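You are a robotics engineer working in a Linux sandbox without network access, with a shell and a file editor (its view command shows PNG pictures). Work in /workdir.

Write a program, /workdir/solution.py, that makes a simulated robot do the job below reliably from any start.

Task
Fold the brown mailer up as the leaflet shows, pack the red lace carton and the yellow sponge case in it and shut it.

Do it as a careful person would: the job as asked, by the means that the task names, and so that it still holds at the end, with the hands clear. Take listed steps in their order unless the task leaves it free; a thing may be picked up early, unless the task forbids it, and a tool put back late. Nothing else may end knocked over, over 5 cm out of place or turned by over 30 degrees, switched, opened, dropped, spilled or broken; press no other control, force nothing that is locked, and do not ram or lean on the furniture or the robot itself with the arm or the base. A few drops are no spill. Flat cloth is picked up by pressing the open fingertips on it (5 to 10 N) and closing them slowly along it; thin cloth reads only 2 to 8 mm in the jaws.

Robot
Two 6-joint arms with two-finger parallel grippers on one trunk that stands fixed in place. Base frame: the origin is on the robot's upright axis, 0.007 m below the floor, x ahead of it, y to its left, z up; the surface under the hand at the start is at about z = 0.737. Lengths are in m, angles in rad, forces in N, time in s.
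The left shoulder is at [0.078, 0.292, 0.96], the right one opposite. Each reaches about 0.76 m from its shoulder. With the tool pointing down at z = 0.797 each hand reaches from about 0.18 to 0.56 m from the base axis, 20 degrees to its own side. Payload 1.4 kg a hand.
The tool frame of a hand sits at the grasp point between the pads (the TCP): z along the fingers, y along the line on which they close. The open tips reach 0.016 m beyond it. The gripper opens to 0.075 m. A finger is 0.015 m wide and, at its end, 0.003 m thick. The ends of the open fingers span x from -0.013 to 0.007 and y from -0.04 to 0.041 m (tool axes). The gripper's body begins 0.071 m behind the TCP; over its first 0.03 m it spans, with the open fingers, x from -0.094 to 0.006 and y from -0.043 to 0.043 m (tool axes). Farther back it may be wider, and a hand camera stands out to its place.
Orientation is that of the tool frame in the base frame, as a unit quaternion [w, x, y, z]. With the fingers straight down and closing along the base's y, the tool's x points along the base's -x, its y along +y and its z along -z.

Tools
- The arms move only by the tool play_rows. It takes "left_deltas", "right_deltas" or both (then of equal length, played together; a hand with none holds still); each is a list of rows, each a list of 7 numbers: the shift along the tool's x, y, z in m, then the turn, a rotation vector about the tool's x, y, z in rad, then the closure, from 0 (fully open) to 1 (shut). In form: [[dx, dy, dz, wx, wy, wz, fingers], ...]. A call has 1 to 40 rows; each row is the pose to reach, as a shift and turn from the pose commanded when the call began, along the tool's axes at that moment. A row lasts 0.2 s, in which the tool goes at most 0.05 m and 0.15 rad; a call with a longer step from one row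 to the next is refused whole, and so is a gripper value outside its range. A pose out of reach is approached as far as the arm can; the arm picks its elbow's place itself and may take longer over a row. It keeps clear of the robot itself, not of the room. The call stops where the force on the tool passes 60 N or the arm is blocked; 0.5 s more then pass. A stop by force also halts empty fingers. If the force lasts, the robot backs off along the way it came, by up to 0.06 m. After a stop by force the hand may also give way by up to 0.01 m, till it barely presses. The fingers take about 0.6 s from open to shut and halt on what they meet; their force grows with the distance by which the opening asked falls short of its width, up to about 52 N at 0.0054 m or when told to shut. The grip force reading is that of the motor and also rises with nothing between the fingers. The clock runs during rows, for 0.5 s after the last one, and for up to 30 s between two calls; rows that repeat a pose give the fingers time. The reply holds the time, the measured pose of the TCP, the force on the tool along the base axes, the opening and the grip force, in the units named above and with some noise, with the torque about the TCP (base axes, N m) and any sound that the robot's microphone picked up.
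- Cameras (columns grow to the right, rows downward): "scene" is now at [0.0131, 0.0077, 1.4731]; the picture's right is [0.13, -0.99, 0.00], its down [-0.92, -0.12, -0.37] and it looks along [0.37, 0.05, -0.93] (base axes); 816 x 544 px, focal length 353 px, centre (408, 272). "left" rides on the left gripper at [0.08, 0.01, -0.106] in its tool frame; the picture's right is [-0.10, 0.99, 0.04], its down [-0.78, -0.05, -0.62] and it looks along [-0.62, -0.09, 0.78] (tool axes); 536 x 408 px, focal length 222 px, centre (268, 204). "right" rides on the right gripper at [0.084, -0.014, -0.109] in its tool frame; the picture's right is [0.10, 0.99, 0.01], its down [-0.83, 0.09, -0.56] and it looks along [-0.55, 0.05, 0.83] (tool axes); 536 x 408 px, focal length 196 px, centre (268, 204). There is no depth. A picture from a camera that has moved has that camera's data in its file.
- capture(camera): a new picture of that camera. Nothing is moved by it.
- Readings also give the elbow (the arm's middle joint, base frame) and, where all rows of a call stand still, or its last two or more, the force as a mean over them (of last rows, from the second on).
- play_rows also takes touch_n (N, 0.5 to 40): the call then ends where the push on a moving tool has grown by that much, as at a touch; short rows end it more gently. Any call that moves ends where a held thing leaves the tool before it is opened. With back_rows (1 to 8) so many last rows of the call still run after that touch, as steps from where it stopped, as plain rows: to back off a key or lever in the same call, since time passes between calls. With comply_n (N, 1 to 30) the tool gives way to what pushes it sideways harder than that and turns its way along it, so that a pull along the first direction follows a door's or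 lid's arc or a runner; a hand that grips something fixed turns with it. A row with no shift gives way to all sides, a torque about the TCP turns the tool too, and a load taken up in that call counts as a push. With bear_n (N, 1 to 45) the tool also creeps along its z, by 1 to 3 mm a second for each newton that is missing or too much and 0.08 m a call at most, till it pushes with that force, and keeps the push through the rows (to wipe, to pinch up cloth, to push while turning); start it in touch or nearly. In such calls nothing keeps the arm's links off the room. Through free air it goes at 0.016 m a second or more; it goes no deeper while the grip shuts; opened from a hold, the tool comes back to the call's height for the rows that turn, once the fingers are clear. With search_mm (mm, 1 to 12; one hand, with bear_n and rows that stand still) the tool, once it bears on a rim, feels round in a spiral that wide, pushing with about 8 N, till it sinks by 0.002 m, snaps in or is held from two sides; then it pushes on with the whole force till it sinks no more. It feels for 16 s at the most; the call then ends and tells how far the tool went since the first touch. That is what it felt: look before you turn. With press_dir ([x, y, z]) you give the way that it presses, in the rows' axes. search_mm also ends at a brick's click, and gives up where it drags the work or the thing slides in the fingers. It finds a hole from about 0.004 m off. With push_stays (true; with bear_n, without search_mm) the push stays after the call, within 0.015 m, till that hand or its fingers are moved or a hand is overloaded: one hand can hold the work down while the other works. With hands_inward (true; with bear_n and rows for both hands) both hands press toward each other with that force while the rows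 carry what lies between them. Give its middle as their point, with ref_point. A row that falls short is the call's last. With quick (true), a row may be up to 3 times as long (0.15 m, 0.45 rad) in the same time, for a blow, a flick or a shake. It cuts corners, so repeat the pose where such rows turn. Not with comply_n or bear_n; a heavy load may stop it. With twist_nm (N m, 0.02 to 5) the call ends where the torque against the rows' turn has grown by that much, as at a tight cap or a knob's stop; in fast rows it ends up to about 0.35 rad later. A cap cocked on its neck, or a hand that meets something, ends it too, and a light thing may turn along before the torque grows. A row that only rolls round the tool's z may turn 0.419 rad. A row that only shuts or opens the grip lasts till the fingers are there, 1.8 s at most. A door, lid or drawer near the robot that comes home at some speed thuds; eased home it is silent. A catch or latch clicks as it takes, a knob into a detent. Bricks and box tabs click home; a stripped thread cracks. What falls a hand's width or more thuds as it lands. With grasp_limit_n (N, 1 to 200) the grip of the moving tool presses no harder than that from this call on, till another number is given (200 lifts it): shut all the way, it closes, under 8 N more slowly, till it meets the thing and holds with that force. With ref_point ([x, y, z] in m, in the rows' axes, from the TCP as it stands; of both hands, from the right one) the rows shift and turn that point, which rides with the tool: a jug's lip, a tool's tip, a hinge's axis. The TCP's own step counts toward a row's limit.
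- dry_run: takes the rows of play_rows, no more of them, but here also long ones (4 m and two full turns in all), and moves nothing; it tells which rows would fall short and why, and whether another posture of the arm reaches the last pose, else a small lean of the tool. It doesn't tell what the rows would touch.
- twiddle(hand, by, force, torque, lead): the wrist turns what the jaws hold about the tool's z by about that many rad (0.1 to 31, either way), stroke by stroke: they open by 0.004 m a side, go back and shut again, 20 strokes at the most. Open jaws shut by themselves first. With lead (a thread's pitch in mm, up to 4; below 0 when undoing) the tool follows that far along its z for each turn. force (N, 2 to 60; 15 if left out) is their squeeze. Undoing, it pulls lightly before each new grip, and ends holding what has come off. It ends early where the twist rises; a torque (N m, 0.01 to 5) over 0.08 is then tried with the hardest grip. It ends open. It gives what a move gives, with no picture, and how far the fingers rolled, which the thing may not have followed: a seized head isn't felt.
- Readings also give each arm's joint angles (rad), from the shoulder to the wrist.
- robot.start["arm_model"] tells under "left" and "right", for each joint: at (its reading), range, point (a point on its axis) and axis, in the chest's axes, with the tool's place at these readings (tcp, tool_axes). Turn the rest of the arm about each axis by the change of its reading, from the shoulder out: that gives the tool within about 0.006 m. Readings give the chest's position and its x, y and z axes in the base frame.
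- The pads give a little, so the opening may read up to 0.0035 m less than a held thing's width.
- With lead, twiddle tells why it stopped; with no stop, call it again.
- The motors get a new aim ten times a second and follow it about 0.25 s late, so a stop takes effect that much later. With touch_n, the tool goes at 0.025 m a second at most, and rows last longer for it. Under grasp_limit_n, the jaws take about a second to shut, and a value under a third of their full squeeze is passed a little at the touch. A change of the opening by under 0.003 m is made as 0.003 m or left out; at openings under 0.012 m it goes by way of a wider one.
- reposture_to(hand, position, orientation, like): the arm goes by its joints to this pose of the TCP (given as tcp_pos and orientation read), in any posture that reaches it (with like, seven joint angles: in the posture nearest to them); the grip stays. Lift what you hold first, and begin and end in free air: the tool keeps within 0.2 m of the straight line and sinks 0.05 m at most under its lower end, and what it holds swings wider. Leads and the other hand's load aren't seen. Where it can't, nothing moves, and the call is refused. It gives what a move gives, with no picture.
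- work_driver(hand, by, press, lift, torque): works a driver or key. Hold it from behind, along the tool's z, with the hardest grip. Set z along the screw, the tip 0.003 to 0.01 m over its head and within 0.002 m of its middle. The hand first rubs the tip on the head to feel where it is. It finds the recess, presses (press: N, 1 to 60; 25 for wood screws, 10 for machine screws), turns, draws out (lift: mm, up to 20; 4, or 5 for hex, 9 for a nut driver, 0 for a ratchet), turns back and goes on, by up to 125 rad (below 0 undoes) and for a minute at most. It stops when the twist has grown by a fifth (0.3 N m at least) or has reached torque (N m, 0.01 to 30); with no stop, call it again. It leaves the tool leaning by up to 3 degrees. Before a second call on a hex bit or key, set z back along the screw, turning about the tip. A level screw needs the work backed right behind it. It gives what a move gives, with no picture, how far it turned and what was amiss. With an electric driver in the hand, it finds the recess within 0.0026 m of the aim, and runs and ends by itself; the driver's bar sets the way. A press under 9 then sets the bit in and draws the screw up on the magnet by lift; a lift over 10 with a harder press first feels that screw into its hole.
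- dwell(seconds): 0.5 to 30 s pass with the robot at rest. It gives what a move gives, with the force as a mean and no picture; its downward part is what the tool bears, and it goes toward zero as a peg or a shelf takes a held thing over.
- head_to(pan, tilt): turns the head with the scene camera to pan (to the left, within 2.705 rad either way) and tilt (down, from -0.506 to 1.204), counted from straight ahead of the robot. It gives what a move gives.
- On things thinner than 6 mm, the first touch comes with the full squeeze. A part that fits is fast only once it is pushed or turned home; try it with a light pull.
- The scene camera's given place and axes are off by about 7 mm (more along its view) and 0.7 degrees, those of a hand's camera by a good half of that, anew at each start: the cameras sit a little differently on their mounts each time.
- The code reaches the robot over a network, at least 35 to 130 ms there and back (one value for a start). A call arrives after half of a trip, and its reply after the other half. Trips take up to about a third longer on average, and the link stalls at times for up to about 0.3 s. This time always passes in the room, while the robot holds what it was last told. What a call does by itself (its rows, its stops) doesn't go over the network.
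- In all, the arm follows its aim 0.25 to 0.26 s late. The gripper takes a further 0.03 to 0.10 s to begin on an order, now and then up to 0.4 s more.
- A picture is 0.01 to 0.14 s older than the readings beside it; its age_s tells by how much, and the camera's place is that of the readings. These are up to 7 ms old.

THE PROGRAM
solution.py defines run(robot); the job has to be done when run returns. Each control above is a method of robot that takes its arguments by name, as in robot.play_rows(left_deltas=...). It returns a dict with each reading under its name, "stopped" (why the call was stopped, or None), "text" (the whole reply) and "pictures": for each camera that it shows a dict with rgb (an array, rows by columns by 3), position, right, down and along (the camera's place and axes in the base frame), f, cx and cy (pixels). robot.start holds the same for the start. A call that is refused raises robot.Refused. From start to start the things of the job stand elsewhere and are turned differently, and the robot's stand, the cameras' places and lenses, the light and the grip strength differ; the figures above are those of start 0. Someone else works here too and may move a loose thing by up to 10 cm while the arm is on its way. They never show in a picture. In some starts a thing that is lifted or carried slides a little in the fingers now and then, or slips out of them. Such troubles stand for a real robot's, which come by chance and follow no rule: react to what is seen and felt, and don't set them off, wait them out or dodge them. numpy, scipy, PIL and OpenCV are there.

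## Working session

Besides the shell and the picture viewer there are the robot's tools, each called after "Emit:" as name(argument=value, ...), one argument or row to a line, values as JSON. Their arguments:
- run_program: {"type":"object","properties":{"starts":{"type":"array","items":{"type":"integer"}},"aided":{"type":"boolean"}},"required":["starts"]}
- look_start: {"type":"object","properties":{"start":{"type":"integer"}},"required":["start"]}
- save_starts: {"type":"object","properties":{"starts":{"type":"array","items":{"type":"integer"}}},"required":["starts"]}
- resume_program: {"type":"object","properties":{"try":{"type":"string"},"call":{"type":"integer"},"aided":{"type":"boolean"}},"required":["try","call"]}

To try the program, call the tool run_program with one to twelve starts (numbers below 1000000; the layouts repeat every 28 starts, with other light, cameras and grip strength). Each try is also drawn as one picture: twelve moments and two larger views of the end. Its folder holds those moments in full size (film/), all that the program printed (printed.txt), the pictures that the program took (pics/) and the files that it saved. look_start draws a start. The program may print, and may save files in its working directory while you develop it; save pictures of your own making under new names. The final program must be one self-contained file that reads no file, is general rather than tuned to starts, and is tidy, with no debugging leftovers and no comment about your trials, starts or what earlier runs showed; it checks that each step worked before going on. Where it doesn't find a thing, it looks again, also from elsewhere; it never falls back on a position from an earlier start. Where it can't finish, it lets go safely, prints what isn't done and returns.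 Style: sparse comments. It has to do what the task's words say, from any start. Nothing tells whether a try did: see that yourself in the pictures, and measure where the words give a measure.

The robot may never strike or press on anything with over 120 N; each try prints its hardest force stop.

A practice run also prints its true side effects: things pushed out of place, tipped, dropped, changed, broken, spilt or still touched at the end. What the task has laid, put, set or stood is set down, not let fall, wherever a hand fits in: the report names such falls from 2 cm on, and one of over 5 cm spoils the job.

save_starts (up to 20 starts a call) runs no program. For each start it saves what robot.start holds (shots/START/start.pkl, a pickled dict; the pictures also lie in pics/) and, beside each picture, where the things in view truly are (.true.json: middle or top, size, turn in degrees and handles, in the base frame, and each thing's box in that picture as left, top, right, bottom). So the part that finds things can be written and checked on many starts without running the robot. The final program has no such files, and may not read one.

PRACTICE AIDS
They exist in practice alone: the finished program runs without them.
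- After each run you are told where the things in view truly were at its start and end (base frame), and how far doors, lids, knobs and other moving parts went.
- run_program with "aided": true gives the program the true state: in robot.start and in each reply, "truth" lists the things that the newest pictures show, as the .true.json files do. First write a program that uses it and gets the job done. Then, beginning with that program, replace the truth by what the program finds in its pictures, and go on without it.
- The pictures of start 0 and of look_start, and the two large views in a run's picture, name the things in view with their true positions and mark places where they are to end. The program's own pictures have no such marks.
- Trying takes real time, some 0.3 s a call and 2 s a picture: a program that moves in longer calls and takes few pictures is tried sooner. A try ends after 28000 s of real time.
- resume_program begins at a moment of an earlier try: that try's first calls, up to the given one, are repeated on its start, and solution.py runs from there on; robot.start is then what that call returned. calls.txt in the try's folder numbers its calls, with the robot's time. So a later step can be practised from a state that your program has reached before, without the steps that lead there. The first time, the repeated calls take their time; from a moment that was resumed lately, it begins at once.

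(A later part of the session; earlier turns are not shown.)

```bash
cd /workdir && cat src/f_fold.py
```

```text
    def press(self, hand, xy, R, height=100, force=(0, 0, -25)):
        self.go(hand, [((*xy, height), R, 0), ((*xy, 12), R, 0)])
        self.go(hand, [((*xy, -4), R, 0), ((*xy, 0), R, 0, force)], 40)

    def pry(self, hand, push):
        """Lifts a flat back ear by the friction of one pad on its edge, until its crease takes a set."""
        R = lean(5) @ aim(0, 0, ear_slant(hand, self.world.box))
        to_centre = MAX_OPENING / 2 * R[:, 1]

        def pad(radius, angle, z, force=(0, 0, 0)):
            return polar(radius, angle) + (105, 92, z) + to_centre, R, MAX_OPENING, force

        self.go(hand, [pad(70, 0, 90), pad(70, 0, 12)])
        self.go(hand, [pad(70, 0, -3), pad(70, 0, -3, (0, 0, -10))], 40)
        table = (self.tip(hand)[:3, 3] - to_centre)[2]
        self.go(hand, [pad(70, 0, table, (0, 0, -4)), pad(60, 0, table, (-push, 0, -6))], 50)
        self.go(hand, [pad(60, 0, table, (-push, 0, 2))], 6)
        self.go(hand, [pad(60, a, table, polar(-push, a)) for a in np.linspace(5, 52, 9)], 20, 8)
        self.go(hand, [pad(62, 40, table), pad(80, 35, 0), pad(80, 35, 30)], 60)

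    def fold_back_ear(self, hand):
        ear, slant = hand + " back ear", ear_slant(hand, self.world.box)
        angle = self.measure(ear, self.world.folds[ear])
        p, R = self.straight(OTHER[hand], (30, 30, 0), aim(0, -20, 10))
        self.press(OTHER[hand], p[:2], R)
        for push in (9, 12, 15):
            if angle < 12:
                self.pry(hand, push)
                self.go(hand, [((205, 60, 60), aim(20 + min(slant, 0), 0, slant + 15), MAX_OPENING)])
                angle = self.measure(ear, 20, hand, 60)
        if angle < 12:
            raise Failed(f"the {ear} does not come off the table")
        self.crease(hand, planar(105, 88, 0, 0), aim(min(slant, 0), 0, slant), (30, 25), 0)
        self.leave(*HANDS)
        if self.measure(ear, 87) < 70:
            raise Failed(f"the {ear} does not stand")

    def pinch_back_ear(self, hand, wall, to_y):
        """Gives the hand's waypoint as a function of the back wall's angle and the mailer's tipping."""
        grip = inv(panel_pose("back", {"back": wall}))[:3, :3] @ aim(0, 0, to_y)

        def holding(angle, tipping=np.eye(4), opening=0, above=0):
            T = tipping @ panel_pose("back", {"back": angle}) @ pose((105, 102, 36), grip) @ pose((0, 0, -above))
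            return T[:3, 3], T[:3, :3], opening

        p, R, _ = holding(wall, above=45)
        self.go(hand, [(p + (0, -15, 25), aim(0, 0, to_y + 8), 40), (p, R, 40), holding(wall, opening=40)], 120)
        self.go(hand, [holding(wall)], settle=2)
        self.check_grip(hand, "back ear")
        return holding

    def check_grip(self, hand, part):
        if self.arms.width(hand) < 0.9:
            raise Failed(f"the {hand} hand missed the {part}")

    def square_up(self):
        """Carries the mailer by a standing ear to where both hands work best."""
        world = self.world
        self.park(*HANDS)
        self.survey()
        goal = world.free_place(self.view("scene"), np.array([385, 0, 0, -90]))
        print('goal', goal)  # DEV
        self.leave(*HANDS)
        for _ in range(3):
            start, wall = world.x[world.PLACE].copy(), world.folds["back"]
            way = (goal - start) * (1, 1, 0, 1)
            if (abs(way) < [8, 20, 1, 3]).all():
                return
            slant = max(ear_slant(self.lead, planar(*place)) for place in (start, goal))
            holding = self.pinch_back_ear(self.lead, wall, slant + 5 - wall / 5)
            shifts = [inv(world.box) @ planar(*start + share * way + (0, 0, 2, 0)) for share in np.linspace(0, 1, 6)]
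            self.go(self.lead, [holding(wall, shift) for shift in shifts], 50, 2)
            world.x[world.PLACE] += way
            self.go(self.lead, [holding(wall), holding(wall, opening=40), holding(wall, opening=40, above=55)], 70)
            self.leave(self.lead)
            self.survey()

    def start_walls(self):
        """Tips the floor up from the held front wall, then lowers it from the back wall."""
        def tipped(angle):
            return panel_pose("front", {"front": -angle})

        hand, wall = self.near, self.measure("back", self.world.folds["back"], top=60)
        R = aim(90, -25)
        self.press(OTHER[hand], (70, -82), R)
        to_y = np.interp(self.world.box[0, 3], (315, 340, 385, 420), (-12, 0, 3, 12))
        holding = self.pinch_back_ear(hand, wall, to_y)
        self.go(hand, [holding(wall, tipped(a)) for a in np.linspace(9, 54, 6)], 70, 25)
        self.go(OTHER[hand], [((70, -82, 35), R, 0)])
        top = min(wall + 54, 85)
        self.go(hand, [holding(top + (wall - top) * a / 54, tipped(a)) for a in np.linspace(45, 0, 6)], 70)
        self.press(OTHER[hand], (80, -40), R, 35)
        self.world.expect("front", 24, 6)
        for _ in range(4):
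            rest = 0.57 * (top - 14)
            self.go(hand, [holding((top + rest) / 2), holding(rest), holding(rest, opening=40),
                           holding(rest, opening=40, above=55)], 70)
            wall = self.measure("back", rest, top=60)
            if wall > 45 or top > 84:
                break
            top = min(wall + 54, 88)
            holding = self.raise_back(hand, wall, top, to_y)
        self.leave(*HANDS)
        if wall < 28:
            raise Failed("the back wall took no set")

    def crease(self, hand, hinge, grip, tilts, stiffness):
        """Gets under a pried panel and bends it over."""
        def finger(point, angle, push=0):
            R = hinge[:3, :3] @ lean(np.interp(angle, (20, 70), tilts)) @ grip
            return apply(hinge, point), R, 0, hinge[:3, :3] @ polar(0, angle, -push * angle)

        angles = np.linspace(75, 148, 6)
        self.go(hand, [finger((78, 0, 60), 0), finger((75, 0, 5), 0)], 100)
        self.go(hand, [finger(polar(63, a) - (3, 0, 15), a, stiffness * (a > 20)) for a in (18.5, 30, 45, 60, 75)], 40)
        self.go(hand, [finger(polar(48, a, 2), a, stiffness) for a in angles], 40, 25)
        self.go(hand, [finger(polar(48, a, 2), a) for a in angles[-2::-1]] + [finger((40, 0, 90), 50)], 100)

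    def fold_front(self):
        hand = OTHER[self.near]
        self.survey()
        self.go(hand, [((120, -110, 90), aim(90, -20, 0), 0), ((80, -130, 70), aim(90, -20, 0), 0)])
        self.press(OTHER[hand], (20, 28), aim(15, -10, 13), force=(0, -7, -33))
        self.crease(hand, planar(60, -66.5, 0, -90), aim(180, 0, -20), (5, 30), 0.04)
        self.leave(hand)
        self.leave(OTHER[hand])
        if self.measure("front", 83, top=90) < 65:
            raise Failed("the front wall does not stand")

    def turn_front_ears(self):
        def holding(angle, opening=0, above=0):
            T = panel_pose("right front ear", {"front": 85, "right front ear": angle})
            T = T @ pose((140, -103 - above, 1.5), rot([np.pi / 2, 0, 0]) @ aim(-90, -8))
            return T[:3, 3], T[:3, :3], opening

        self.go(HANDS, [holding(10, 60, 70), holding(10, 60)], 120)
        self.go(HANDS, [holding(10)], settle=2)
        for hand in HANDS:
            self.check_grip(hand, "front ear")
        for hand in HANDS:
            self.go(hand, [holding(a) for a in np.linspace(20, 149, 10)], 60, 20)
            self.go(hand, [holding(a) for a in (125, 100, 76)], 100)
        self.go(HANDS, [holding(80, 40), holding(85, 40, 70)], 100)
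        self.leave(*HANDS)
        ears = [h + " front ear" for h in HANDS]
        folds = self.survey(dict.fromkeys(ears, 85), [{ear: a} for a in (50, 25, 0) for ear in ears])
        if min(folds[ear] for ear in ears) < 55:
            raise Failed("the front ears did not stay turned in")

    def raise_back(self, hand, wall, top, to_y):
        holding = self.pinch_back_ear(hand, wall, to_y)
        self.go(hand, [holding(a) for a in np.linspace(wall, top, 6)[1:]], 70, 15)
        return holding

    def roll_side(self, hand, lowering):
        def fingers(point, tilt, opening=0, to_y=30):
            R = lean(tilt) @ aim(0, 0, to_y)
            return point + (0, 8, 0) - opening / 2 * R[:, 1], R, opening

        def rising(angle, out=0):
            return fingers(polar(132, angle) + (107 + out, 0, -12), 35, 0, np.interp(angle, (15, 50), (10, 30)))

        def over(angle):
            tilt = np.interp(angle, (180, 210, 240, 270), (30, 25, 15, 0))
            point = polar(6.8, 45 + angle / 2) + polar(45, angle, 2) + (108.3, 0, 64.5)
            return fingers(point, tilt, MAX_OPENING if angle < 170 else (110 - point[0]) / cosd(tilt))

        p, R, _ = rising(15, 22)
        self.go(hand, [(p + (0, 0, 70), R, 0), (p, R, 0), rising(15)], 120)
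        self.go(OTHER[hand], lowering, 50)
        self.go(hand, [rising(a) for a in (25, 40, 55, 70)], 60)
        self.go(hand, [over(a) for a in (90, 110, 135, 160, 180, 195, 210, 225, 240)], 40)
        return self.click_tabs(hand)

    def squeeze_side(self, hand):
        """Brings the inner wall up to the ears; the roll of the jaws lifts its tabs over the floor."""
        R = aim(0, 0, 30)
        for low in (20, 15, 12, 12):
            self.go(hand, [((97, 10, low), lean(-3) @ R, 26), ((104, 10, low + 3), R, 12)], 10)
            self.go(hand, [((105, 10, low + 3), R, 0)], settle=2)
            if self.arms.width(hand) < 12:
                return True
        return False

    def click_tabs(self, hand):
        """The palm bears on the ridge while the jaws lightly keep the tabs over their slots."""
        def bearing(opening, push):
            return (105, 22, 26), aim(0, 0, 50), opening, (0, 0, -push), PALM

        self.arms.heard = ""
        if not self.squeeze_side(hand):
            return False
        self.go(hand, [((105, 10, 25), aim(0, 0, 30), 13), ((105, 22, 32), aim(0, 0, 50), 13)], 40)
        self.go(hand, [bearing(13, 0)], 30)
        push = 10
        for newtons, squeeze in ((30, 8), (36, 14), (42, 5), (42, 20)):
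            for opening in (0, 0, 0, 12):
                self.go(hand, [bearing(opening, push)], 30, 3, grasp_limit_n=squeeze)
                push += np.clip(0.7 * (newtons - self.arms.force(hand)[2]), -10, 14)
            if "click" in self.arms.heard:
                break
        self.go(hand, [bearing(15, push - 10)], 30, 2, grasp_limit_n=200)
        self.go(hand, [((105, 22, 32), aim(0, 0, 50), 22), ((105, 8, 25), aim(0, 0, 30), 22)], 40)
        return "click" in self.arms.heard

    def latched(self, hand, clicked):
        if not clicked:
            raise Failed(f"the {hand} side's tabs did not click")
        for name in ("front ear", "back ear", "outer", "top", "inner"):
            self.world.expect(f"{hand} {name}", 90, 1)
        for name in ("front", "back"):
            self.world.expect(name, 89, 2)

    def first_side(self):
        holder = self.near
        hand = self.first = OTHER[holder]
        top = 88
        holding = self.raise_back(holder, self.measure("back", self.world.folds["back"], top=60), top, 3)
        top += np.clip(87 - self.measure("back", 85), -8, 8)
        self.go(holder, [holding(top)], 50)
        self.go(holder, [holding(top, TILT)], 50)
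        self.latched(hand, self.roll_side(hand, [holding(top), (*holding(top), (0, 0, -12))]))
        self.go(holder, [holding(top), holding(top), holding(top, opening=40)], 50)
        self.leave(*HANDS)

    def second_side(self):
        holder = self.first
        self.survey()
        p, R = (105, 8, 25), aim(0, 0, 30)
        self.go(holder, [((105, -5, 100), R, 36), (p, R, 36), (p, R, 0)], 120, 2)
        self.check_grip(holder, "side wall")
        self.go(holder, [(apply(TILT, p), TILT[:3, :3] @ R, 0)], 50)
        self.latched(OTHER[holder], self.roll_side(OTHER[holder], [(p, R, 0), (p, R, 0, (0, 0, -12))]))
        self.go(holder, [(p, R, 0), (p, R, 0), (p, R, 24)], 50)
        self.leave(*HANDS)
```

```bash
cd /workdir && cat src/g_pack.py src/h_close.py src/i_run.py dev/x.py
```

```text
    def find_item(self, item):
        table = pose((400, 0, self.world.box[2, 3]))
        for spot in ((330, 190, 960), (470, 330, 930), (250, 330, 950)):
            self.arms.move(AHEAD, {h: [(np.multiply(spot, (s, 1, 1)), aim(0, 0, 15), 0)] for h, s in SIDE.items()}, 220)
            for camera in ("scene", *HANDS):
                place = self.world.find_item(self.view(camera), item, table, 600)
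                if place is not None:
                    return place
        raise Failed(f"the {item} is nowhere in view")

    def is_packed(self, item, place):
        corners = [(x * ITEMS[item][0] / 2, y * ITEMS[item][1] / 2, 0) for x in (-1, 1) for y in (-1, 1)]
        return (abs(apply(inv(self.world.box) @ place, corners) - (0, 10, 0))[:, :2] < (88, 72)).all()

    def carry(self, hand, stations, speed=150, settle=0, **options):
        path = [(T[:3, 3] + (0, 0, up), T[:3, :3], opening) for T, up, opening in stations]
        self.arms.move(np.eye(4), {hand: path}, speed, settle, **options)

    def pick(self, hand, item, place):
        """Gives the slant of the fingers on the lifted item, or None if they missed it."""
        for _ in range(3):
            self.carry(hand, [(best_grasp(hand, place, self.world.box)[1], 80, MAX_OPENING)], 200, 2)
            was, place = place, self.world.find_item(self.view(hand), item, place, 130)
            if place is None:
                return None
            if np.linalg.norm(between(was, place)[:3]) < 25:
                break
        slant, grasp = best_grasp(hand, place, self.world.box)
        self.carry(hand, [(grasp, 40, MAX_OPENING), (grasp, 0, MAX_OPENING)], 100)
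        self.carry(hand, [(grasp, 0, 0)], settle=5, grasp_limit_n=9)
        if min(abs(self.arms.width(hand) - side) for side in ITEMS[item]) < 7:
            self.carry(hand, [(grasp, 15, 0)], 100)
            return slant
        self.carry(hand, [(grasp, 0, MAX_OPENING), (grasp, 80, MAX_OPENING)])
        return None

    def set_down(self, hand, path, R):
        """Carries the held item along the path, as long as it stays in the fingers, and lets go at the end."""
        for p in path:
            if self.arms.width(hand) < 10:
                return
            self.go(hand, [(p, R, 0)], 120 if p[2] > 15 else 40)
        opening = self.arms.width(hand) + 13
        self.go(hand, [(p, R, opening)], settle=2)
        self.go(hand, [(np.add(p, (0, -15, 90)), R, opening)], 100)

    def pack(self, item):
        for _ in range(7):
            place = self.find_item(item)
            self.survey()
            print('item', item, (inv(self.world.box) @ place)[:2, 3])  # DEV
            if self.is_packed(item, place):
                return
            hand = "right" if (inv(self.world.box) @ place)[0, 3] > 0 else "left"
            slant = self.pick(hand, item, place)
            x, y, _ = self.tip(hand)[:3, 3]
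            if slant == PACKING_SLANT:
                back = 66 - ITEMS[item][1] / 2
                over = [(x, y, 85)] if x < 200 else [(190, -10, 25), (160, -10, 85)]
                self.set_down(hand, over + [(40, 0, 85), (40, 5, 55), (40, 5, 18), (40, back, 15), (40, back, 9)],
                              aim(0, 0, slant))
            elif slant is not None:
                self.set_down(hand, [(250, 0, 25), (250, 0, 7)], aim(0, 0, slant))
            self.leave(*HANDS)
            self.go(hand, [REST], grasp_limit_n=200)
        raise Failed(f"the {item} could not be put in")

    def pinch(self, hand, p, R, opening=36, approach=60):
        p = np.array(p, float)
        self.go(hand, [(p - approach * R[:, 2], R, opening), (p, R, opening)], 120)
        self.go(hand, [(p, R, 0)], settle=2)
        self.check_grip(hand, "card")

    def release(self, hand, opening=36, retreat=60):
        T = self.tip(hand)
        p, R = T[:3, 3], T[:3, :3]
        self.go(hand, [(p, R, self.arms.opening[hand]), (p, R, opening), (p, R, opening), (p - retreat * R[:, 2], R, opening)], 100)

    def crease_wing(self, hand, top):
        def finger(angle, radius=45, push=4, gap=1.5):
            R = rot([0, 0, -np.radians(min(angle, 90))]) @ aim(90, -40)
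            R = lean(np.interp(angle, (30, 90, 145), (0, 15, 20))) @ R
            normal = np.array([sind(angle), cosd(angle), 0])
            point = (97, 68, 150) + radius * np.array([cosd(angle), -sind(angle), 0]) + gap * normal
            return touching(point, normal, R), R, 0, -push * normal

        self.go(hand, [finger(0, 110, 0, 22), finger(0, 45, 0, 22)])
        self.go(hand, [finger(a) for a in np.linspace(10, 90, 6)], 50)
        self.go(hand, [finger(a) for a in np.linspace(100, top, 5)], 50, 25)
        self.go(hand, [finger(a, push=0) for a in (120, 95, 70)] + [finger(60, 90, 0, 30)], 80)

    def crease_tuck(self, hand, top):
        def holding(lid, tuck):
            T = panel_pose("tuck", {"back": 89, "lid": lid, "tuck": tuck})
            T = T @ pose((60, 288, 1.5), rot([-np.pi / 2, 0, 0]) @ aim(90, -42))
            return T[:3, 3], T[:3, :3], 0

        self.pinch(hand, *holding(0, 0)[:2], approach=50)
        self.go(hand, [holding(-0.28 * a, a) for a in np.linspace(15, top, 7)], 60, 5)
        self.go(hand, [holding(-10, 75), holding(10, 55)], 60)
        self.release(hand, retreat=50)

    def on_lid(self, angle, push=10, gap=0, x=-10, radius=40):
        T = panel_pose("lid", {"back": 89, "lid": angle})
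        R, normal = aim(90, -40), -T[:3, 2]
        return touching(apply(T, (x, 129.5 + radius, -gap)), normal, R), R, 0, -push * normal

    def on_tuck(self, lid, angle, push=4, gap=0, radius=25):
        T = panel_pose("tuck", {"back": 89, "lid": lid, "tuck": angle})
        R, normal = rot([np.radians(np.interp(lid + angle, (110, 180), (0, 28))), 0, 0]) @ aim(90, -40), -T[:3, 2]
        return touching(apply(T, (25, 259.2 + radius, -gap)), normal, R), R, 0, -push * normal

    def flat_finger(self, point, overhang, opening, slant, facing=1):
        """Sets the end of one finger's outer face at a point; the face looks along Y times facing."""
        R = rot([-facing * np.radians(overhang), 0, 0]) @ lean(slant) @ aim(90, 0, 15 * facing)
        return point - (opening / 2 + 3) * np.sign(facing * R[1, 1]) * R[:, 1] + 3.5 * R[:, 0], R, opening

    def fold_wing(self, hand):
        wing = hand + " wing"
        self.survey()
        for top in (156, 166, 174):
            self.go(HANDS, [HIGH])
            self.pinch(OTHER[hand], (64, 69, 180), aim(90, -52), approach=75)
            self.crease_wing(hand, top)
            self.release(OTHER[hand], retreat=75)
            self.go(HANDS, [((200, -30, 170), aim(90, -45), 0)])
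            if self.measure(wing, 88) > 83:
                return
        raise Failed(f"the {wing} springs back too far")

    def lower_lid(self):
        hand = self.near
        other = OTHER[hand]
        self.go(hand, [((130, 50, 230), aim(90, -45), 0)])
        self.pinch(other, (68, -67, 49), aim(90, -48))
        self.crease_tuck(hand, 105)
        self.go(hand, [((120, 20, 260), aim(90, -45, 15), 0), self.on_tuck(0, 55, 0, 25)])
        self.go(hand, [self.on_tuck(a, 60) for a in (0, 8, 15)], 40)
        self.release(other, retreat=90)
        self.go(other, [((170, -30, 150), aim(90, -40), 0)])
        self.go(hand, [self.on_tuck(a, 65) for a in (25, 35, 44, 52)], 40)
        self.go(other, [((160, 30, 160), aim(90, -40), 0), self.on_lid(50, 0, 25, 45, 80)])
        self.go(other, [self.on_lid(58, 3, 0, 45, 80)], 40)
        self.go(hand, [self.on_tuck(52, 60, 0, 20), SIDE_VIEW])
        self.go(other, [self.on_lid(a, 3, 0, 45, 80) for a in (68, 78, 84)], 40, 15)
        self.go(other, [self.on_lid(a, 0, 0, 45, 80) for a in (70, 55, 40)] + [((160, 60, 170), aim(90, -45), 0)], 60)
        self.survey({"lid": 52, "tuck": 52})
        if self.see_lid()[0] < 35:
            raise Failed("the lid does not come down")

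    def see_lid(self):
        folds = self.world.folds
        others = [{"lid": a, "tuck": t} for a in range(90, 19, -10) for t in (90, 55, 40, 70)]
        folds = self.survey({"lid": folds["lid"], "tuck": folds["tuck"]}, others, self.near)
        return folds["lid"], folds["tuck"]

    def tuck_in(self):
        """One finger bends the tuck back and takes it down behind the front wall; the other hand backs the mailer."""
        def horn(y, z, overhang=0, x=25):
            return self.flat_finger((x, y, z), overhang, 40, 25)

        def stop(x, y, z):
            return self.flat_finger((x, y, z), 5, 0, 58, -1)

        back = self.near
        hand = OTHER[back]
        _, y, z = apply(panel_pose("tuck", self.world.folds), (0, 316, 1.5))
        self.go_both({back: [((160, 60, 170), aim(90, -45), 0)], hand: [SIDE_VIEW]})
        self.go_both({back: [stop(40, 85, 100), stop(0, 81, 45), stop(-5, 70, 45)],
                      hand: [horn(y - 32, z + 34, 20, 60), horn(y - 19, z - 12, 20)]}, 100)
        for share in np.linspace(0, 1, 5):
            goal = horn(y - 2 + share * (-47 - y), z - 19 + share * (92 - z), 20 * (1 - share))
            self.insist({back: stop(-5, 70, 45), hand: goal})
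        for y in (-49, -44, -39):
            self.insist({back: stop(-5, 70, 45), hand: horn(y, 73)})
            self.insist({hand: horn(y, 56)})
            if self.arms.force(hand)[2] < 10:
                break
        for z, overhang in ((45, -2), (35, -5)):
            self.insist({hand: horn(y - overhang / 2, z, overhang)})
        self.world.x[self.world.PLACE[:2]] = apply(self.world.box, (0, 7, 0))[:2]
        self.go_both({back: [stop(-5, 72, 45)], hand: [horn(y - 2, 34, -8)]}, 30)
        self.go(back, [stop(30, 78, 90), self.on_lid(68, 0, 30, 50, 80)], 80)
        self.go(back, [self.on_lid(a, 3, 0, 50, 80) for a in (68, 74)], 30)
        self.go(hand, [horn(y - 4, 52, -8), horn(y - 9, 72, -8), horn(-85, 90)], 25)
        self.go(hand, [horn(-95, 110, 10, 90), SIDE_VIEW])
        self.go(back, [self.on_lid(a, 7, 0, 50, 80) for a in (80, 86, 91)], 30, 15)
        self.go(back, [self.on_lid(90, 0, 40, 50, 80), SIDE_VIEW], 80)
        self.survey({"lid": 90, "tuck": 90})
        if self.see_lid()[0] < 86:
            raise Failed("the lid does not stay shut")

    def back_off(self):
        """Lets go and takes both hands clear."""
        for hand in HANDS:
            width = self.arms.width(hand)
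            self.release(hand, min(width + 20, MAX_OPENING) if width > 0.9 else 0, 30)
        self.leave(*HANDS)

    def steps(self):
        return [("find the mailer", self.find_blank),
                ("calibrate the hands", self.calibrate),
                ("fold one back ear", lambda: self.fold_back_ear(self.lead)),
                ("square the blank up", self.square_up),
                ("fold the other back ear", lambda: self.fold_back_ear(OTHER[self.lead])),
                ("raise the back wall", self.start_walls),
                ("bring the mailer into reach", self.square_up),
                ("raise the front wall", self.fold_front),
                ("turn the front ears in", self.turn_front_ears),
                ("lock one side wall", self.first_side),
                ("lock the other side wall", self.second_side),
                *[(f"pack the {item}", self.pack, item) for item in ITEMS],
                *[(f"fold the {h} wing", self.fold_wing, h) for h in HANDS],
                ("fold the tuck and lower the lid", self.lower_lid),
                ("tuck the lid in", self.tuck_in)]
def body(j,first=0,last=99):
    for k,(name,f,*a) in list(enumerate(j.steps()))[first:last+1]:
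        print('==',k,name,'after call',DEV['call']); DEV['step']=k
        f(*a)
    j.park(*HANDS); print('DONE')
def run(robot): dev_run(robot, None, body)
```

```bash
cd /workdir && cat src/z_dev.py src/b_model.py; cat dev/show.py dev/sum dev/log
```

```text
import pickle, time, os
np.set_printoptions(precision=1, suppress=True, linewidth=200)
DEV = dict(n=0, log=[], verbose=True, call=0, out=None)
_print = print
def print(*a, **k):
    k['file'] = DEV['out']; k['flush'] = True
    _print(*a, **k)
class Counted:
    def __init__(s, r): s.r = r; s.start = r.start; s.Refused = r.Refused
    def __getattr__(s, n):
        def f(**k):
            out = getattr(s.r, n)(**k); DEV['call'] += 1
            return out
        return f
def dev_played(arms, rows):
    r = arms.reply
    DEV['log'].append(('play', DEV['call'], {k: v for k, v in r.items() if k != 'pictures'}, dict(arms.command), dict(arms.opening), arms.world.x.copy(), arms.world.P.copy()))
    extra = [l for l in r['text'].split('\n') if not l.startswith(('left_', 'right_', 'left joints', 'right joints', 'chest', 'head', 'time_s', 'stops so far'))]
    B = inv(arms.world.box)
    s = '#%d t%.0f' % (DEV['call'], r['time_s'])
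    for h in HANDS:
        p = (B @ arms.tip(h))[:3, 3]; e = p - (B @ arms.target(h))[:3, 3]
        if h in rows or np.linalg.norm(e - DEV.get('e' + h, e)) > 1.5:
            DEV['e' + h] = e
            s += ' | %s %s e%s F%s w%.0f' % (h[0].upper() if h in rows else h[0], p.round(0).astype(int).tolist(), e.round(0).astype(int).tolist(), (B[:3, :3] @ r[h + '_contact_force']).round(0).astype(int).tolist(), arms.width(h))
    f = dev_names(r.get('truth', [])); was = DEV.setdefault('f', {})
    ch = {k: f[k] for k in CREASES if k in f and abs(f[k] - was.get(k, 0)) > 0.9}; was.update(ch)
    for t in r.get('truth', []):
        if t['name'] == 'brown mailer':
            m = (t['centre'], t['yaw'], t['tilt'])
            if m != DEV.get('m'): s += ' BOX%s %s %s' % m
            DEV['m'] = m
    if DEV['verbose'] or extra: print(s.replace(', ', ','), dev_short(ch), *extra)
def dev_names(truth):
    return {t['name'].replace('brown mailer ', '').replace(' wall', '').replace('lid wing', 'wing').replace(' flap', ''): t['now'] for t in truth if 'now' in t}
def dev_draw(world, view, im=None, k=1):
    im = view.rgb.copy() if im is None else im
    C = world.camera(view)[0]
    poses = world.box @ panel_poses(world.folds)
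    pts = np.einsum('nij,nj->ni', poses[EDGE_PANEL, :3, :3], EDGE_POINT) + poses[EDGE_PANEL, :3, 3]
    vis = first_hit(poses, C[:3, 3], pts)[0] > np.linalg.norm(pts - C[:3, 3], axis=1) - 4
    uv = view.project(C, pts[vis])
    for u in uv[view.shows(uv)]: cv2.circle(im, tuple(np.round((u + .5) * k - .5).astype(int)), 0 if k == 1 else 1, (0, 255, 255), -1)
    return im
def dev_seen(world, view, uv, agree):
    DEV['n'] += 1
    im = dev_draw(world, view)
    for u, a in zip(uv, agree): cv2.circle(im, tuple(np.round(u).astype(int)), 1, (255, 0, 255) if a else (255, 0, 0), -1)
    cv2.imwrite('seen_%02d.jpg' % DEV['n'], im[..., ::-1])
    print('  seen', DEV['n'], view.camera, agree.sum(), 'of', len(uv), world.x[world.PLACE], dev_short({k: v for k, v in world.folds.items() if abs(v) > 1}))
def dev_short(f):
    return ' '.join('%s=%.0f' % (k.replace('left ', 'L').replace('right ', 'R').replace('front ear', 'fe').replace('back ear', 'be'), v) for k, v in f.items())
def dev_truth(r):
    if 'truth' not in r: return
    f = {}
    for t in r['truth']:
        n = t['name'].replace('brown mailer ', '').replace(' wall', '').replace('lid wing', 'wing').replace(' flap', '')
        if 'now' in t: f[n] = t['now']
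        if n == 'brown mailer': print('  TRUE', t['centre'], t['yaw'], 'tilt', t['tilt'], end=' ')
    print(dev_short({k: f[k] for k in CREASES if k in f and abs(f[k]) > 0.6})); DEV.setdefault('f', {}).update(f)
    return f
def dev_run(robot, resume, body):
    DEV['out'] = open('log.txt', 'w')
    robot = Counted(robot)
    if resume:
        run, call = resume; DEV['call'] = call
        log = pickle.load(open('/workdir/runs/%s/log.pkl' % run, 'rb'))
        if run.startswith('006'): log = log[:1] + [(e[0], e[1] - 1, *e[2:]) for e in log[1:]]
        robot.start = log[0][3]
    job = Job(robot)
    if resume:
        job.world.mount, job.world.hues = log[0][1:3]
        e = [e for e in log if e[0] == 'play' and e[1] <= call][-1]
        job.arms.command, job.arms.opening, job.arms.reply = dict(e[3]), dict(e[4]), e[2]
        if e[2]['stopped'] or run.startswith('048'): job.arms.command = {h: tcp_reading(e[2], h) for h in HANDS}
        for e in log[1:]:
            if e[1] <= call and e[0] == 'play': DEV.setdefault('f', {}).update(dev_names(e[2].get('truth', [])))
        e = [e for e in log[1:] if e[1] <= call][-1]
        job.world.x, job.world.P = e[-2].copy(), e[-1].copy()
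    DEV['log'].append(('head', job.world.mount, job.world.hues, robot.start))
    if resume: DEV['log'] += [e for e in log[1:] if e[1] <= call and e[0] == 'play']
    try:
        body(job)
    except Exception:
        import traceback; print(''.join(l for l in traceback.format_exc().splitlines(True) if not l.strip().startswith(('~', '^'))))
    pickle.dump(DEV['log'], open('log.pkl', 'wb'))
def dev_tr(j, cam='scene'):
    v = j.view(cam); return v
def dev_f(j, cam):
    j.view(cam)
    r = DEV['log'][-1][3]
    return {t['name'].replace('brown mailer ', '').replace(' wall', '').replace('lid wing', 'wing').replace(' flap', ''): t['now'] for t in r['truth'] if 'now' in t}
def dev_dry(robot, deltas):
    r = robot.dry_run(**deltas)
    if r['text'] not in DEV.setdefault('dry', set()): print('DRY', {k: v for k, v in r.items() if k != 'truth'})
    DEV['dry'].add(r['text'])
def dev_look(j, h):
    a = j.tip(h); j.look(h); b = j.tip(h)
    print('   tip moved', between(a, b)[:3], np.degrees(between(a, b)[3:]), 'play', j.world.x[j.world.PLAY][:3], np.degrees(j.world.x[j.world.PLAY][3:]))
def dev_sync(j):
    """believe the true folds, then look"""
    j.view('scene'); f = dict(DEV['f'])
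    for k in CREASES: j.world.expect(k, f.get(k, 0), 0.5)
    j.world.loosen(4, 1.5); j.look('scene')


# ---------------------------------------------------------------- the mailer

HALF_THICKNESS = 1.5


def mirrored(half):
    return half + [(-x, y) for x, y in reversed(half)]


def make_panels():
    """name: (parent, point on the crease, crease axis, outline in the flat blank)."""
    panels = {
        "floor": (None, (0, 0), (1, 0), mirrored([(108.3, 66.5), (108.3, -66.5)])),
        "front": ("floor", (0, -66.5), (-1, 0),
                  mirrored([(105, -66.5), (105, -129.5), (10, -129.5), (5, -121)])),
        "back": ("floor", (0, 66.5), (1, 0), mirrored([(105, 129.5), (105, 66.5)])),
        "lid": ("back", (0, 129.5), (1, 0), mirrored([(97, 259.2), (97, 129.5)])),
        "tuck": ("lid", (0, 259.2), (1, 0), mirrored([(75, 316), (87, 311), (92.5, 298), (93.2, 259.2)])),
    }
    ear = [(105, 127.2), (143, 124.3), (168, 111.3), (168, 74), (164, 70), (105, 70)]
    wing = [(97, 251.8), (151.9, 232.6), (151.8, 186.5), (143, 170), (134, 156), (125, 145.5),
            (116, 137.5), (107, 132.5), (97, 131.5)]
    for hand, s in SIDE.items():
        for name, parent, x, outline in (
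                ("front ear", "front", 105, [(x, -y) for x, y in reversed(ear)]),
                ("back ear", "back", 105, ear),
                ("wing", "lid", 97, wing),
                ("outer", "floor", 108.3, [(108.3, 68), (171.3, 68), (171.3, -68), (108.3, -68)]),
                ("top", hand + " outer", 171.3, [(171.3, 63.5), (178.1, 63.5), (178.1, -63.5), (171.3, -63.5)]),
                ("inner", hand + " top", 178.1, [(178.1, 63.5), (240, 60.5), (240, 48), (243, 46), (243, 24),
                                                 (240, 22), (240, -22), (243, -24), (243, -46), (240, -48),
                                                 (240, -60.5), (178.1, -63.5)])):
            panels[f"{hand} {name}"] = (parent, (s * x, 0), (0, -s), [(s * x, y) for x, y in outline][::s])
    return {name: (parent, np.array([*point, HALF_THICKNESS]), np.array([*axis, 0.0]),
                   np.array([(x, y, HALF_THICKNESS) for x, y in outline]))
            for name, (parent, point, axis, outline) in panels.items()}


PANELS = make_panels()
NAMES = list(PANELS)
CREASES = NAMES[1:]


def panel_poses(folds):
    poses = {None: np.eye(4)}
    for name, (parent, point, axis, _) in PANELS.items():
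        R = rot(axis * np.radians(folds.get(name, 0)))
        poses[name] = poses[parent] @ pose(point - R @ point, R)
    return np.array([poses[name] for name in NAMES])


def panel_pose(name, folds):
    return panel_poses(folds)[NAMES.index(name)]


def make_edge_samples(spacing=5):
    panel, points, tangents = [], [], []
    for i, name in enumerate(NAMES):
        outline = PANELS[name][3]
        for a, b in zip(outline, np.roll(outline, -1, 0)):
            length = np.linalg.norm(b - a)
            if length > 8:
                for u in np.linspace(3, length - 3, int(length / spacing)):
                    panel.append(i)
                    points.append(a + u * unit(b - a))
                    tangents.append(unit(b - a))
    return np.array(panel), np.array(points), np.array(tangents)


def hangs_on(name, crease):
    return name is not None and (name == crease or hangs_on(PANELS[name][0], crease))


EDGE_PANEL, EDGE_POINT, EDGE_TANGENT = make_edge_samples()
CARRIES = np.array([[hangs_on(name, crease) for crease in CREASES] for name in NAMES])


def in_polygon(outline, xy):
    a, b = outline[None, :, :2], np.roll(outline, -1, 0)[None, :, :2]
    x, y = xy[:, None, 0], xy[:, None, 1]
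    spans = (a[..., 1] > y) != (b[..., 1] > y)
    at = a[..., 0] + (y - a[..., 1]) * (b[..., 0] - a[..., 0]) / (b[..., 1] - a[..., 1] + 1e-12)
    return (spans & (x < at)).sum(1) % 2 == 1


def first_hit(poses, eye, points):
    """Distance along each ray from the eye through a point to the nearest panel, and that panel."""
    depth, which = np.full(len(points), np.inf), np.full(len(points), -1)
    rays = unit(points - eye)
    for i, (name, T) in enumerate(zip(NAMES, poses)):
        origin, d = apply(inv(T), eye), rays @ T[:3, :3]
        t = (HALF_THICKNESS - origin[2]) / (d[:, 2] + 1e-12)
        hit = (t > 0) & (t < depth) & in_polygon(PANELS[name][3], origin + t[:, None] * d)
        depth[hit], which[hit] = t[hit], i
    return depth, which
#!/usr/bin/env python3
import sys,glob,os; sys.path.insert(0,'/workdir/dev')
from util import *
# show.py [run] [slice] [cols] [scale] [seen]
a=sys.argv[1:]+[None]*5
run=sorted(glob.glob('/workdir/runs/'+(a[0] if a[0] not in (None,'-') else '*')))[-1]
fs=sorted(glob.glob(run+'/seen_*.jpg')) if a[4] else [f for f in sorted(glob.glob(run+'/pics/*.png')) if not os.path.basename(f).startswith('000')]
if a[1] and a[1]!='-': fs=eval('fs[%s]'%a[1]) if ':' in a[1] else [fs[int(i)] for i in a[1].split(',')]
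ims=[]
for f in fs:
    im=cv2.imread(f)[...,::-1]
    im=im[20:428,140:676] if im.shape[1]>600 else im[::-1,::-1]
    k=float(a[3] or .75); im=cv2.resize(im,None,fx=k,fy=k,interpolation=cv2.INTER_AREA if k<1 else cv2.INTER_CUBIC)
    im=(255*(im/255.)**.8).astype(np.uint8)
    cv2.putText(im,os.path.basename(f)[:-4],(3,14),0,.5,(255,255,0),1); ims.append(im)
if ims: save('a.jpg',grid(ims,int(a[2] or 3)))
#!/usr/bin/env python3
# sum [run] [tail]: one line a start, and the end of those that failed
import sys,glob,re
run=sys.argv[1] if len(sys.argv)>1 and sys.argv[1]!='-' else sorted(glob.glob('/workdir/runs/*'))[-1].split('/')[-1][:3]
n=int(sys.argv[2]) if len(sys.argv)>2 else 6
for d in sorted(glob.glob('/workdir/runs/%s_*'%run),key=lambda d:int(d.split('start')[-1])):
    try: L=open(d+'/log.txt').read().split('\n')
    except OSError: continue
    st=[l for l in L if l.startswith('==')]
    print('#####',d.split('/')[-1],'DONE' if 'DONE' in L else st[-1:] ,' '.join(re.sub(r'\s+',' ',l) for l in L if re.match(r'goal|held|  MOVED',l))[:400])
    for i,l in enumerate(L):
        if l.startswith(('Traceback','RETRY')):
            for x in L[max(i-n,0):i]: print(x[:330])
            if l.startswith('RETRY'): print(l[:300])
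            else: print('  ',' > '.join(re.findall(r', in (\w+)','\n'.join(L[i:]))[2:]),[x for x in L[i:] if x.strip()][-1][:200])
#!/bin/bash
d=$(ls -d /workdir/runs/${1:-*} | tail -1); echo $d; cut -c1-260 $d/log.txt
```

```bash
cd /workdir && for s in 4 5; do echo "#### $s"; awk '/^== 9/{p=1} p' runs/062_start$s/log.txt | cut -c1-200 | awk 'NR<=14 || /^== 10/{q=(/^== 10/)?1:q} (NR<=14||q)' | head -36; done
```

```text
#### 4
== 9 lock one side wall after call 115
  TRUE [0.408, -0.059, 0.737] -99.0 tilt 0 front=82 Lfe=76 Lbe=87 Rfe=76 Rbe=84
  seen 29 scene 318 of 403 [414.3 -52.3 734.8 -98.3] front=67 back=40 lid=-2 tuck=-3 Lfe=83 Lbe=86 Lwing=-2 Rfe=85 Rbe=85 Rwing=-1
#117 t265 | R [105,72,52] e[0,0,2] F[-3,6,-1] w40 
#118 t266 | R [105,72,52] e[0,1,1] F[-1,1,2] w2 BOX[0.409,-0.06,0.737] -99.0 0 Rbe=91
#119 t272 | R [104,36,40] e[-1,3,2] F[0,0,4] w2 BOX[0.411,-0.061,0.737] -99.0 0 back=86 Rbe=89
  TRUE [0.411, -0.061, 0.737] -99.0 tilt 0 front=82 back=86 Lfe=76 Rbe=89
  seen 30 scene 252 of 383 [416.3 -53.3 734.7 -98.9] front=68 back=87 Lfe=82 Lbe=86 Lwing=-1 Rfe=85 Rbe=85 Rwing=-2
#121 t273 | R [104,35,40] e[-1,2,2] F[0,0,3] w2 BOX[0.412,-0.062,0.737] -100.0 0 
#122 t274 | R [110,36,40] e[0,3,2] F[-1,2,0] w2 BOX[0.414,-0.063,0.749] -101.0 6 Rbe=88 Router=6
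#123 t276 | L [-235,7,21] e[0,-1,-1] F[0,0,1] w0 BOX[0.414,-0.063,0.748] -101.0 6 
#124 t278 | R [104,35,39] e[-7,19,18] F[2,-2,12] w2 BOX[0.415,-0.062,0.738] -101.0 0 Louter=9 Ltop=5 Linner=4 Router=1
#125 t281 | L [-155,9,110] e[-3,1,-2] F[-3,-4,1] w0 | r [106,35,38] e[-5,19,18] F[1,-1,9] w2 BOX[0.414,-0.065,0.737] -100.0 0 Lfe=81 Louter=60 Ltop=9 Linner=8 Rbe=90
#126 t286 | L [-88,14,30] e[6,6,6] F[-2,-3,5] w34 | r [109,36,38] e[-2,19,18] F[2,-1,8] w2 BOX[0.416,-0.068,0.737] -101.0 0 back=87 Lfe=93 Lbe=90 Louter=90 Ltop=77 Linner=69
== 10 lock the other side wall after call 139
  TRUE [0.421, -0.058, 0.737] -104.0 tilt 0 front=88 Lbe=90 Louter=90 Ltop=92 Linner=88 Rfe=76 Rbe=84
  MOVED 0.9301907420158386 [16  4  0 -6]
  seen 31 scene 305 of 354 [ 427.2  -51.2  734.6 -103.3] front=89 back=88 Lfe=90 Lbe=90 Lwing=-1 Louter=89 Ltop=90 Linner=90 Rfe=85 Rbe=85 Rwing=-1
#141 t312 | L [-107,6,24] e[-2,-2,-1] F[-1,0,0] w8 Linner=89
#142 t313 | L [-110,5,25] e[-2,-3,0] F[3,4,-2] w8 BOX[0.421,-0.056,0.748] -104.0 6 
#143 t316 | R [234,6,20] e[0,-2,-3] F[1,3,-2] w0 
#144 t317 | L [-107,4,22] e[2,11,10] F[1,5,12] w8 BOX[0.423,-0.055,0.737] -104.0 0 Router=7 Rtop=3 Rinner=3
#145 t320 | R [151,6,109] e[-1,-2,-3] F[0,2,-2] w0 Router=-0 Rtop=1
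#146 t325 | R [93,5,23] e[-1,-3,-1] F[2,-2,1] w34 BOX[0.422,-0.055,0.737] -104.0 0 Rfe=85 Rinner=1
#147 t327 | R [104,6,20] e[0,-4,-3] F[-3,2,-2] w12 
#148 t328 | R [105,6,20] e[0,-4,-3] F[-3,2,0] w2 Rbe=86
#149 t329 | R [104,18,30] e[-1,-4,-2] F[0,-1,2] w13 Rbe=84
#150 t330 | R [105,18,24] e[0,-4,-2] F[-1,0,2] w13 
#151 t332 | R [104,15,20] e[-6,1,3] F[-3,1,1] w3 BOX[0.422,-0.057,0.737] -104.0 0 Rfe=87 Rbe=87
#152 t334 | l [-106,5,22] e[3,12,9] F[-1,-3,12] w8 | R [105,14,17] e[-12,11,12] F[0,-2,8] w3 
#153 t336 | R [105,13,13] e[-20,22,20] F[1,-6,18] w3 BOX[0.423,-0.057,0.737] -104.0 0 Rfe=88 Rbe=88
#154 t338 | R [110,9,6] e[-19,24,20] F[0,1,17] w12 front=91 back=91 Rfe=80 Rbe=83
#155 t340 | R [112,8,3] e[-22,30,24] F[4,-3,27] w3 BOX[0.423,-0.059,0.737] -104.0 0 Rfe=85 Rbe=85
#156 t341 | R [114,8,2] e[-23,35,29] F[7,-6,38] w3 BOX[0.423,-0.058,0.737] -103.0 0 
#157 t343 | R [113,8,2] e[-22,34,27] F[5,-4,33] w3 
#158 t344 | R [110,9,2] e[-27,36,28] F[1,-3,34] w12 BOX[0.423,-0.059,0.737] -103.0 0 Rbe=86
#### 5
== 9 lock one side wall after call 115
  TRUE [0.369, -0.064, 0.727] -90.0 tilt 0 Lfe=77 Lbe=86 Rfe=76 Rbe=88
  seen 29 scene 319 of 403 [380.3 -61.3 723.9 -89.7] front=69 back=40 lid=-2 Lfe=86 Lbe=87 Louter=-1 Ltop=1 Rfe=84 Rbe=88 Rwing=-3
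#117 t270 | R [106,72,51] e[1,0,1] F[0,0,2] w40 
#118 t271 | R [105,72,51] e[0,0,0] F[-1,0,2] w2 Rbe=90
#119 t277 | R [105,35,40] e[0,2,2] F[1,-6,8] w2 BOX[0.37,-0.064,0.727] -89.0 0 back=87
  TRUE [0.37, -0.064, 0.727] -89.0 tilt 0 front=85 back=87 Lfe=77 Rfe=76 Rbe=91
  seen 30 scene 297 of 407 [381.8 -61.8 723.9 -89.3] front=68 back=88 tuck=-1 Lfe=85 Lbe=87 Louter=-1 Ltop=1 Rfe=83 Rbe=88 Rwing=-2
#121 t278 | R [104,37,41] e[-1,3,2] F[1,-4,1] w2 BOX[0.372,-0.064,0.727] -89.0 0 
#122 t279 | R [109,37,40] e[-1,3,1] F[-1,-2,6] w2 BOX[0.372,-0.065,0.739] -89.0 6 Router=6
#123 t282 | L [-235,8,22] e[0,0,0] F[-1,-4,3] w0 Rbe=90
#124 t283 | R [105,36,39] e[-5,21,18] F[1,-7,13] w2 BOX[0.372,-0.064,0.728] -89.0 0 Louter=9 Ltop=5 Linner=4 Router=1
#125 t286 | L [-155,8,111] e[-3,0,-1] F[-2,2,0] w0 BOX[0.372,-0.065,0.727] -89.0 0 Lfe=82 Louter=61 Ltop=11 Linner=8 Rbe=91
#126 t292 | L [-94,15,31] e[0,7,7] F[0,0,1] w34 | r [104,37,41] e[-6,22,20] F[0,0,2] w2 BOX[0.373,-0.065,0.727] -88.0 0 Lfe=92 Lbe=90 Louter=90 Ltop=55 Linner=91 stopped in row 21 (left hand): the hel
== 10 lock the other side wall after call 143
  TRUE [0.375, -0.064, 0.727] -89.0 tilt 0 Lbe=90 Louter=90 Ltop=84 Linner=95 Rfe=76 Rbe=89
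  seen 31 scene 343 of 392 [387.1 -61.4 723.9 -89.2] front=89 back=88 tuck=-2 Lfe=88 Lbe=87 Louter=90 Ltop=90 Linner=90 Rfe=83 Rbe=88 Rwing=-1
#145 t325 | L [-105,5,24] e[0,-3,-1] F[-2,-1,3] w8 BOX[0.375,-0.065,0.727] -89.0 0 front=87 Linner=97
#146 t326 | L [-108,6,24] e[0,-2,-1] F[3,-1,5] w8 BOX[0.375,-0.064,0.738] -89.0 6 
#147 t328 | R [236,6,20] e[2,-2,-2] F[2,4,-1] w0 
#148 t330 | L [-105,5,22] e[6,10,7] F[-4,-4,13] w8 BOX[0.377,-0.065,0.727] -89.0 0 Router=8 Rtop=4 Rinner=4
#149 t333 | R [153,7,110] e[1,-1,-2] F[0,1,-2] w0 Router=3 Rtop=21 Rinner=-0
#150 t337 | R [94,7,23] e[0,-1,-1] F[1,-3,0] w34 front=89 Rfe=85
#151 t340 | R [105,8,20] e[1,-2,-3] F[-1,2,-2] w12 Rfe=87
#152 t341 | R [105,8,20] e[0,-2,-3] F[-1,1,1] w2 Rfe=90 Rbe=91
#153 t342 | R [105,21,30] e[0,-1,-2] F[-1,1,4] w13 Rfe=85 Rbe=89
#154 t343 | R [105,20,24] e[0,-2,-2] F[1,0,3] w13 
#155 t345 | R [107,14,18] e[-1,2,1] F[0,0,-1] w3 Rfe=88
#156 t347 | R [108,12,15] e[-6,14,11] F[0,-3,9] w3 back=89
#157 t349 | R [108,9,11] e[-11,25,21] F[2,-7,27] w3 
#158 t350 | R [106,13,12] e[-15,31,24] F[0,-3,23] w12 front=91
#159 t352 | R [110,11,8] e[-12,35,25] F[5,-7,29] w3 
#160 t354 | R [111,10,7] e[-14,39,29] F[6,-11,43] w3 
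#161 t355 | R [110,11,8] e[-12,35,25] F[5,-7,34] w3 
#162 t357 | R [107,11,8] e[-16,37,27] F[1,-5,31] w12 
#163 t359 | R [111,12,8] e[-14,41,30] F[6,-12,40] w3 
```

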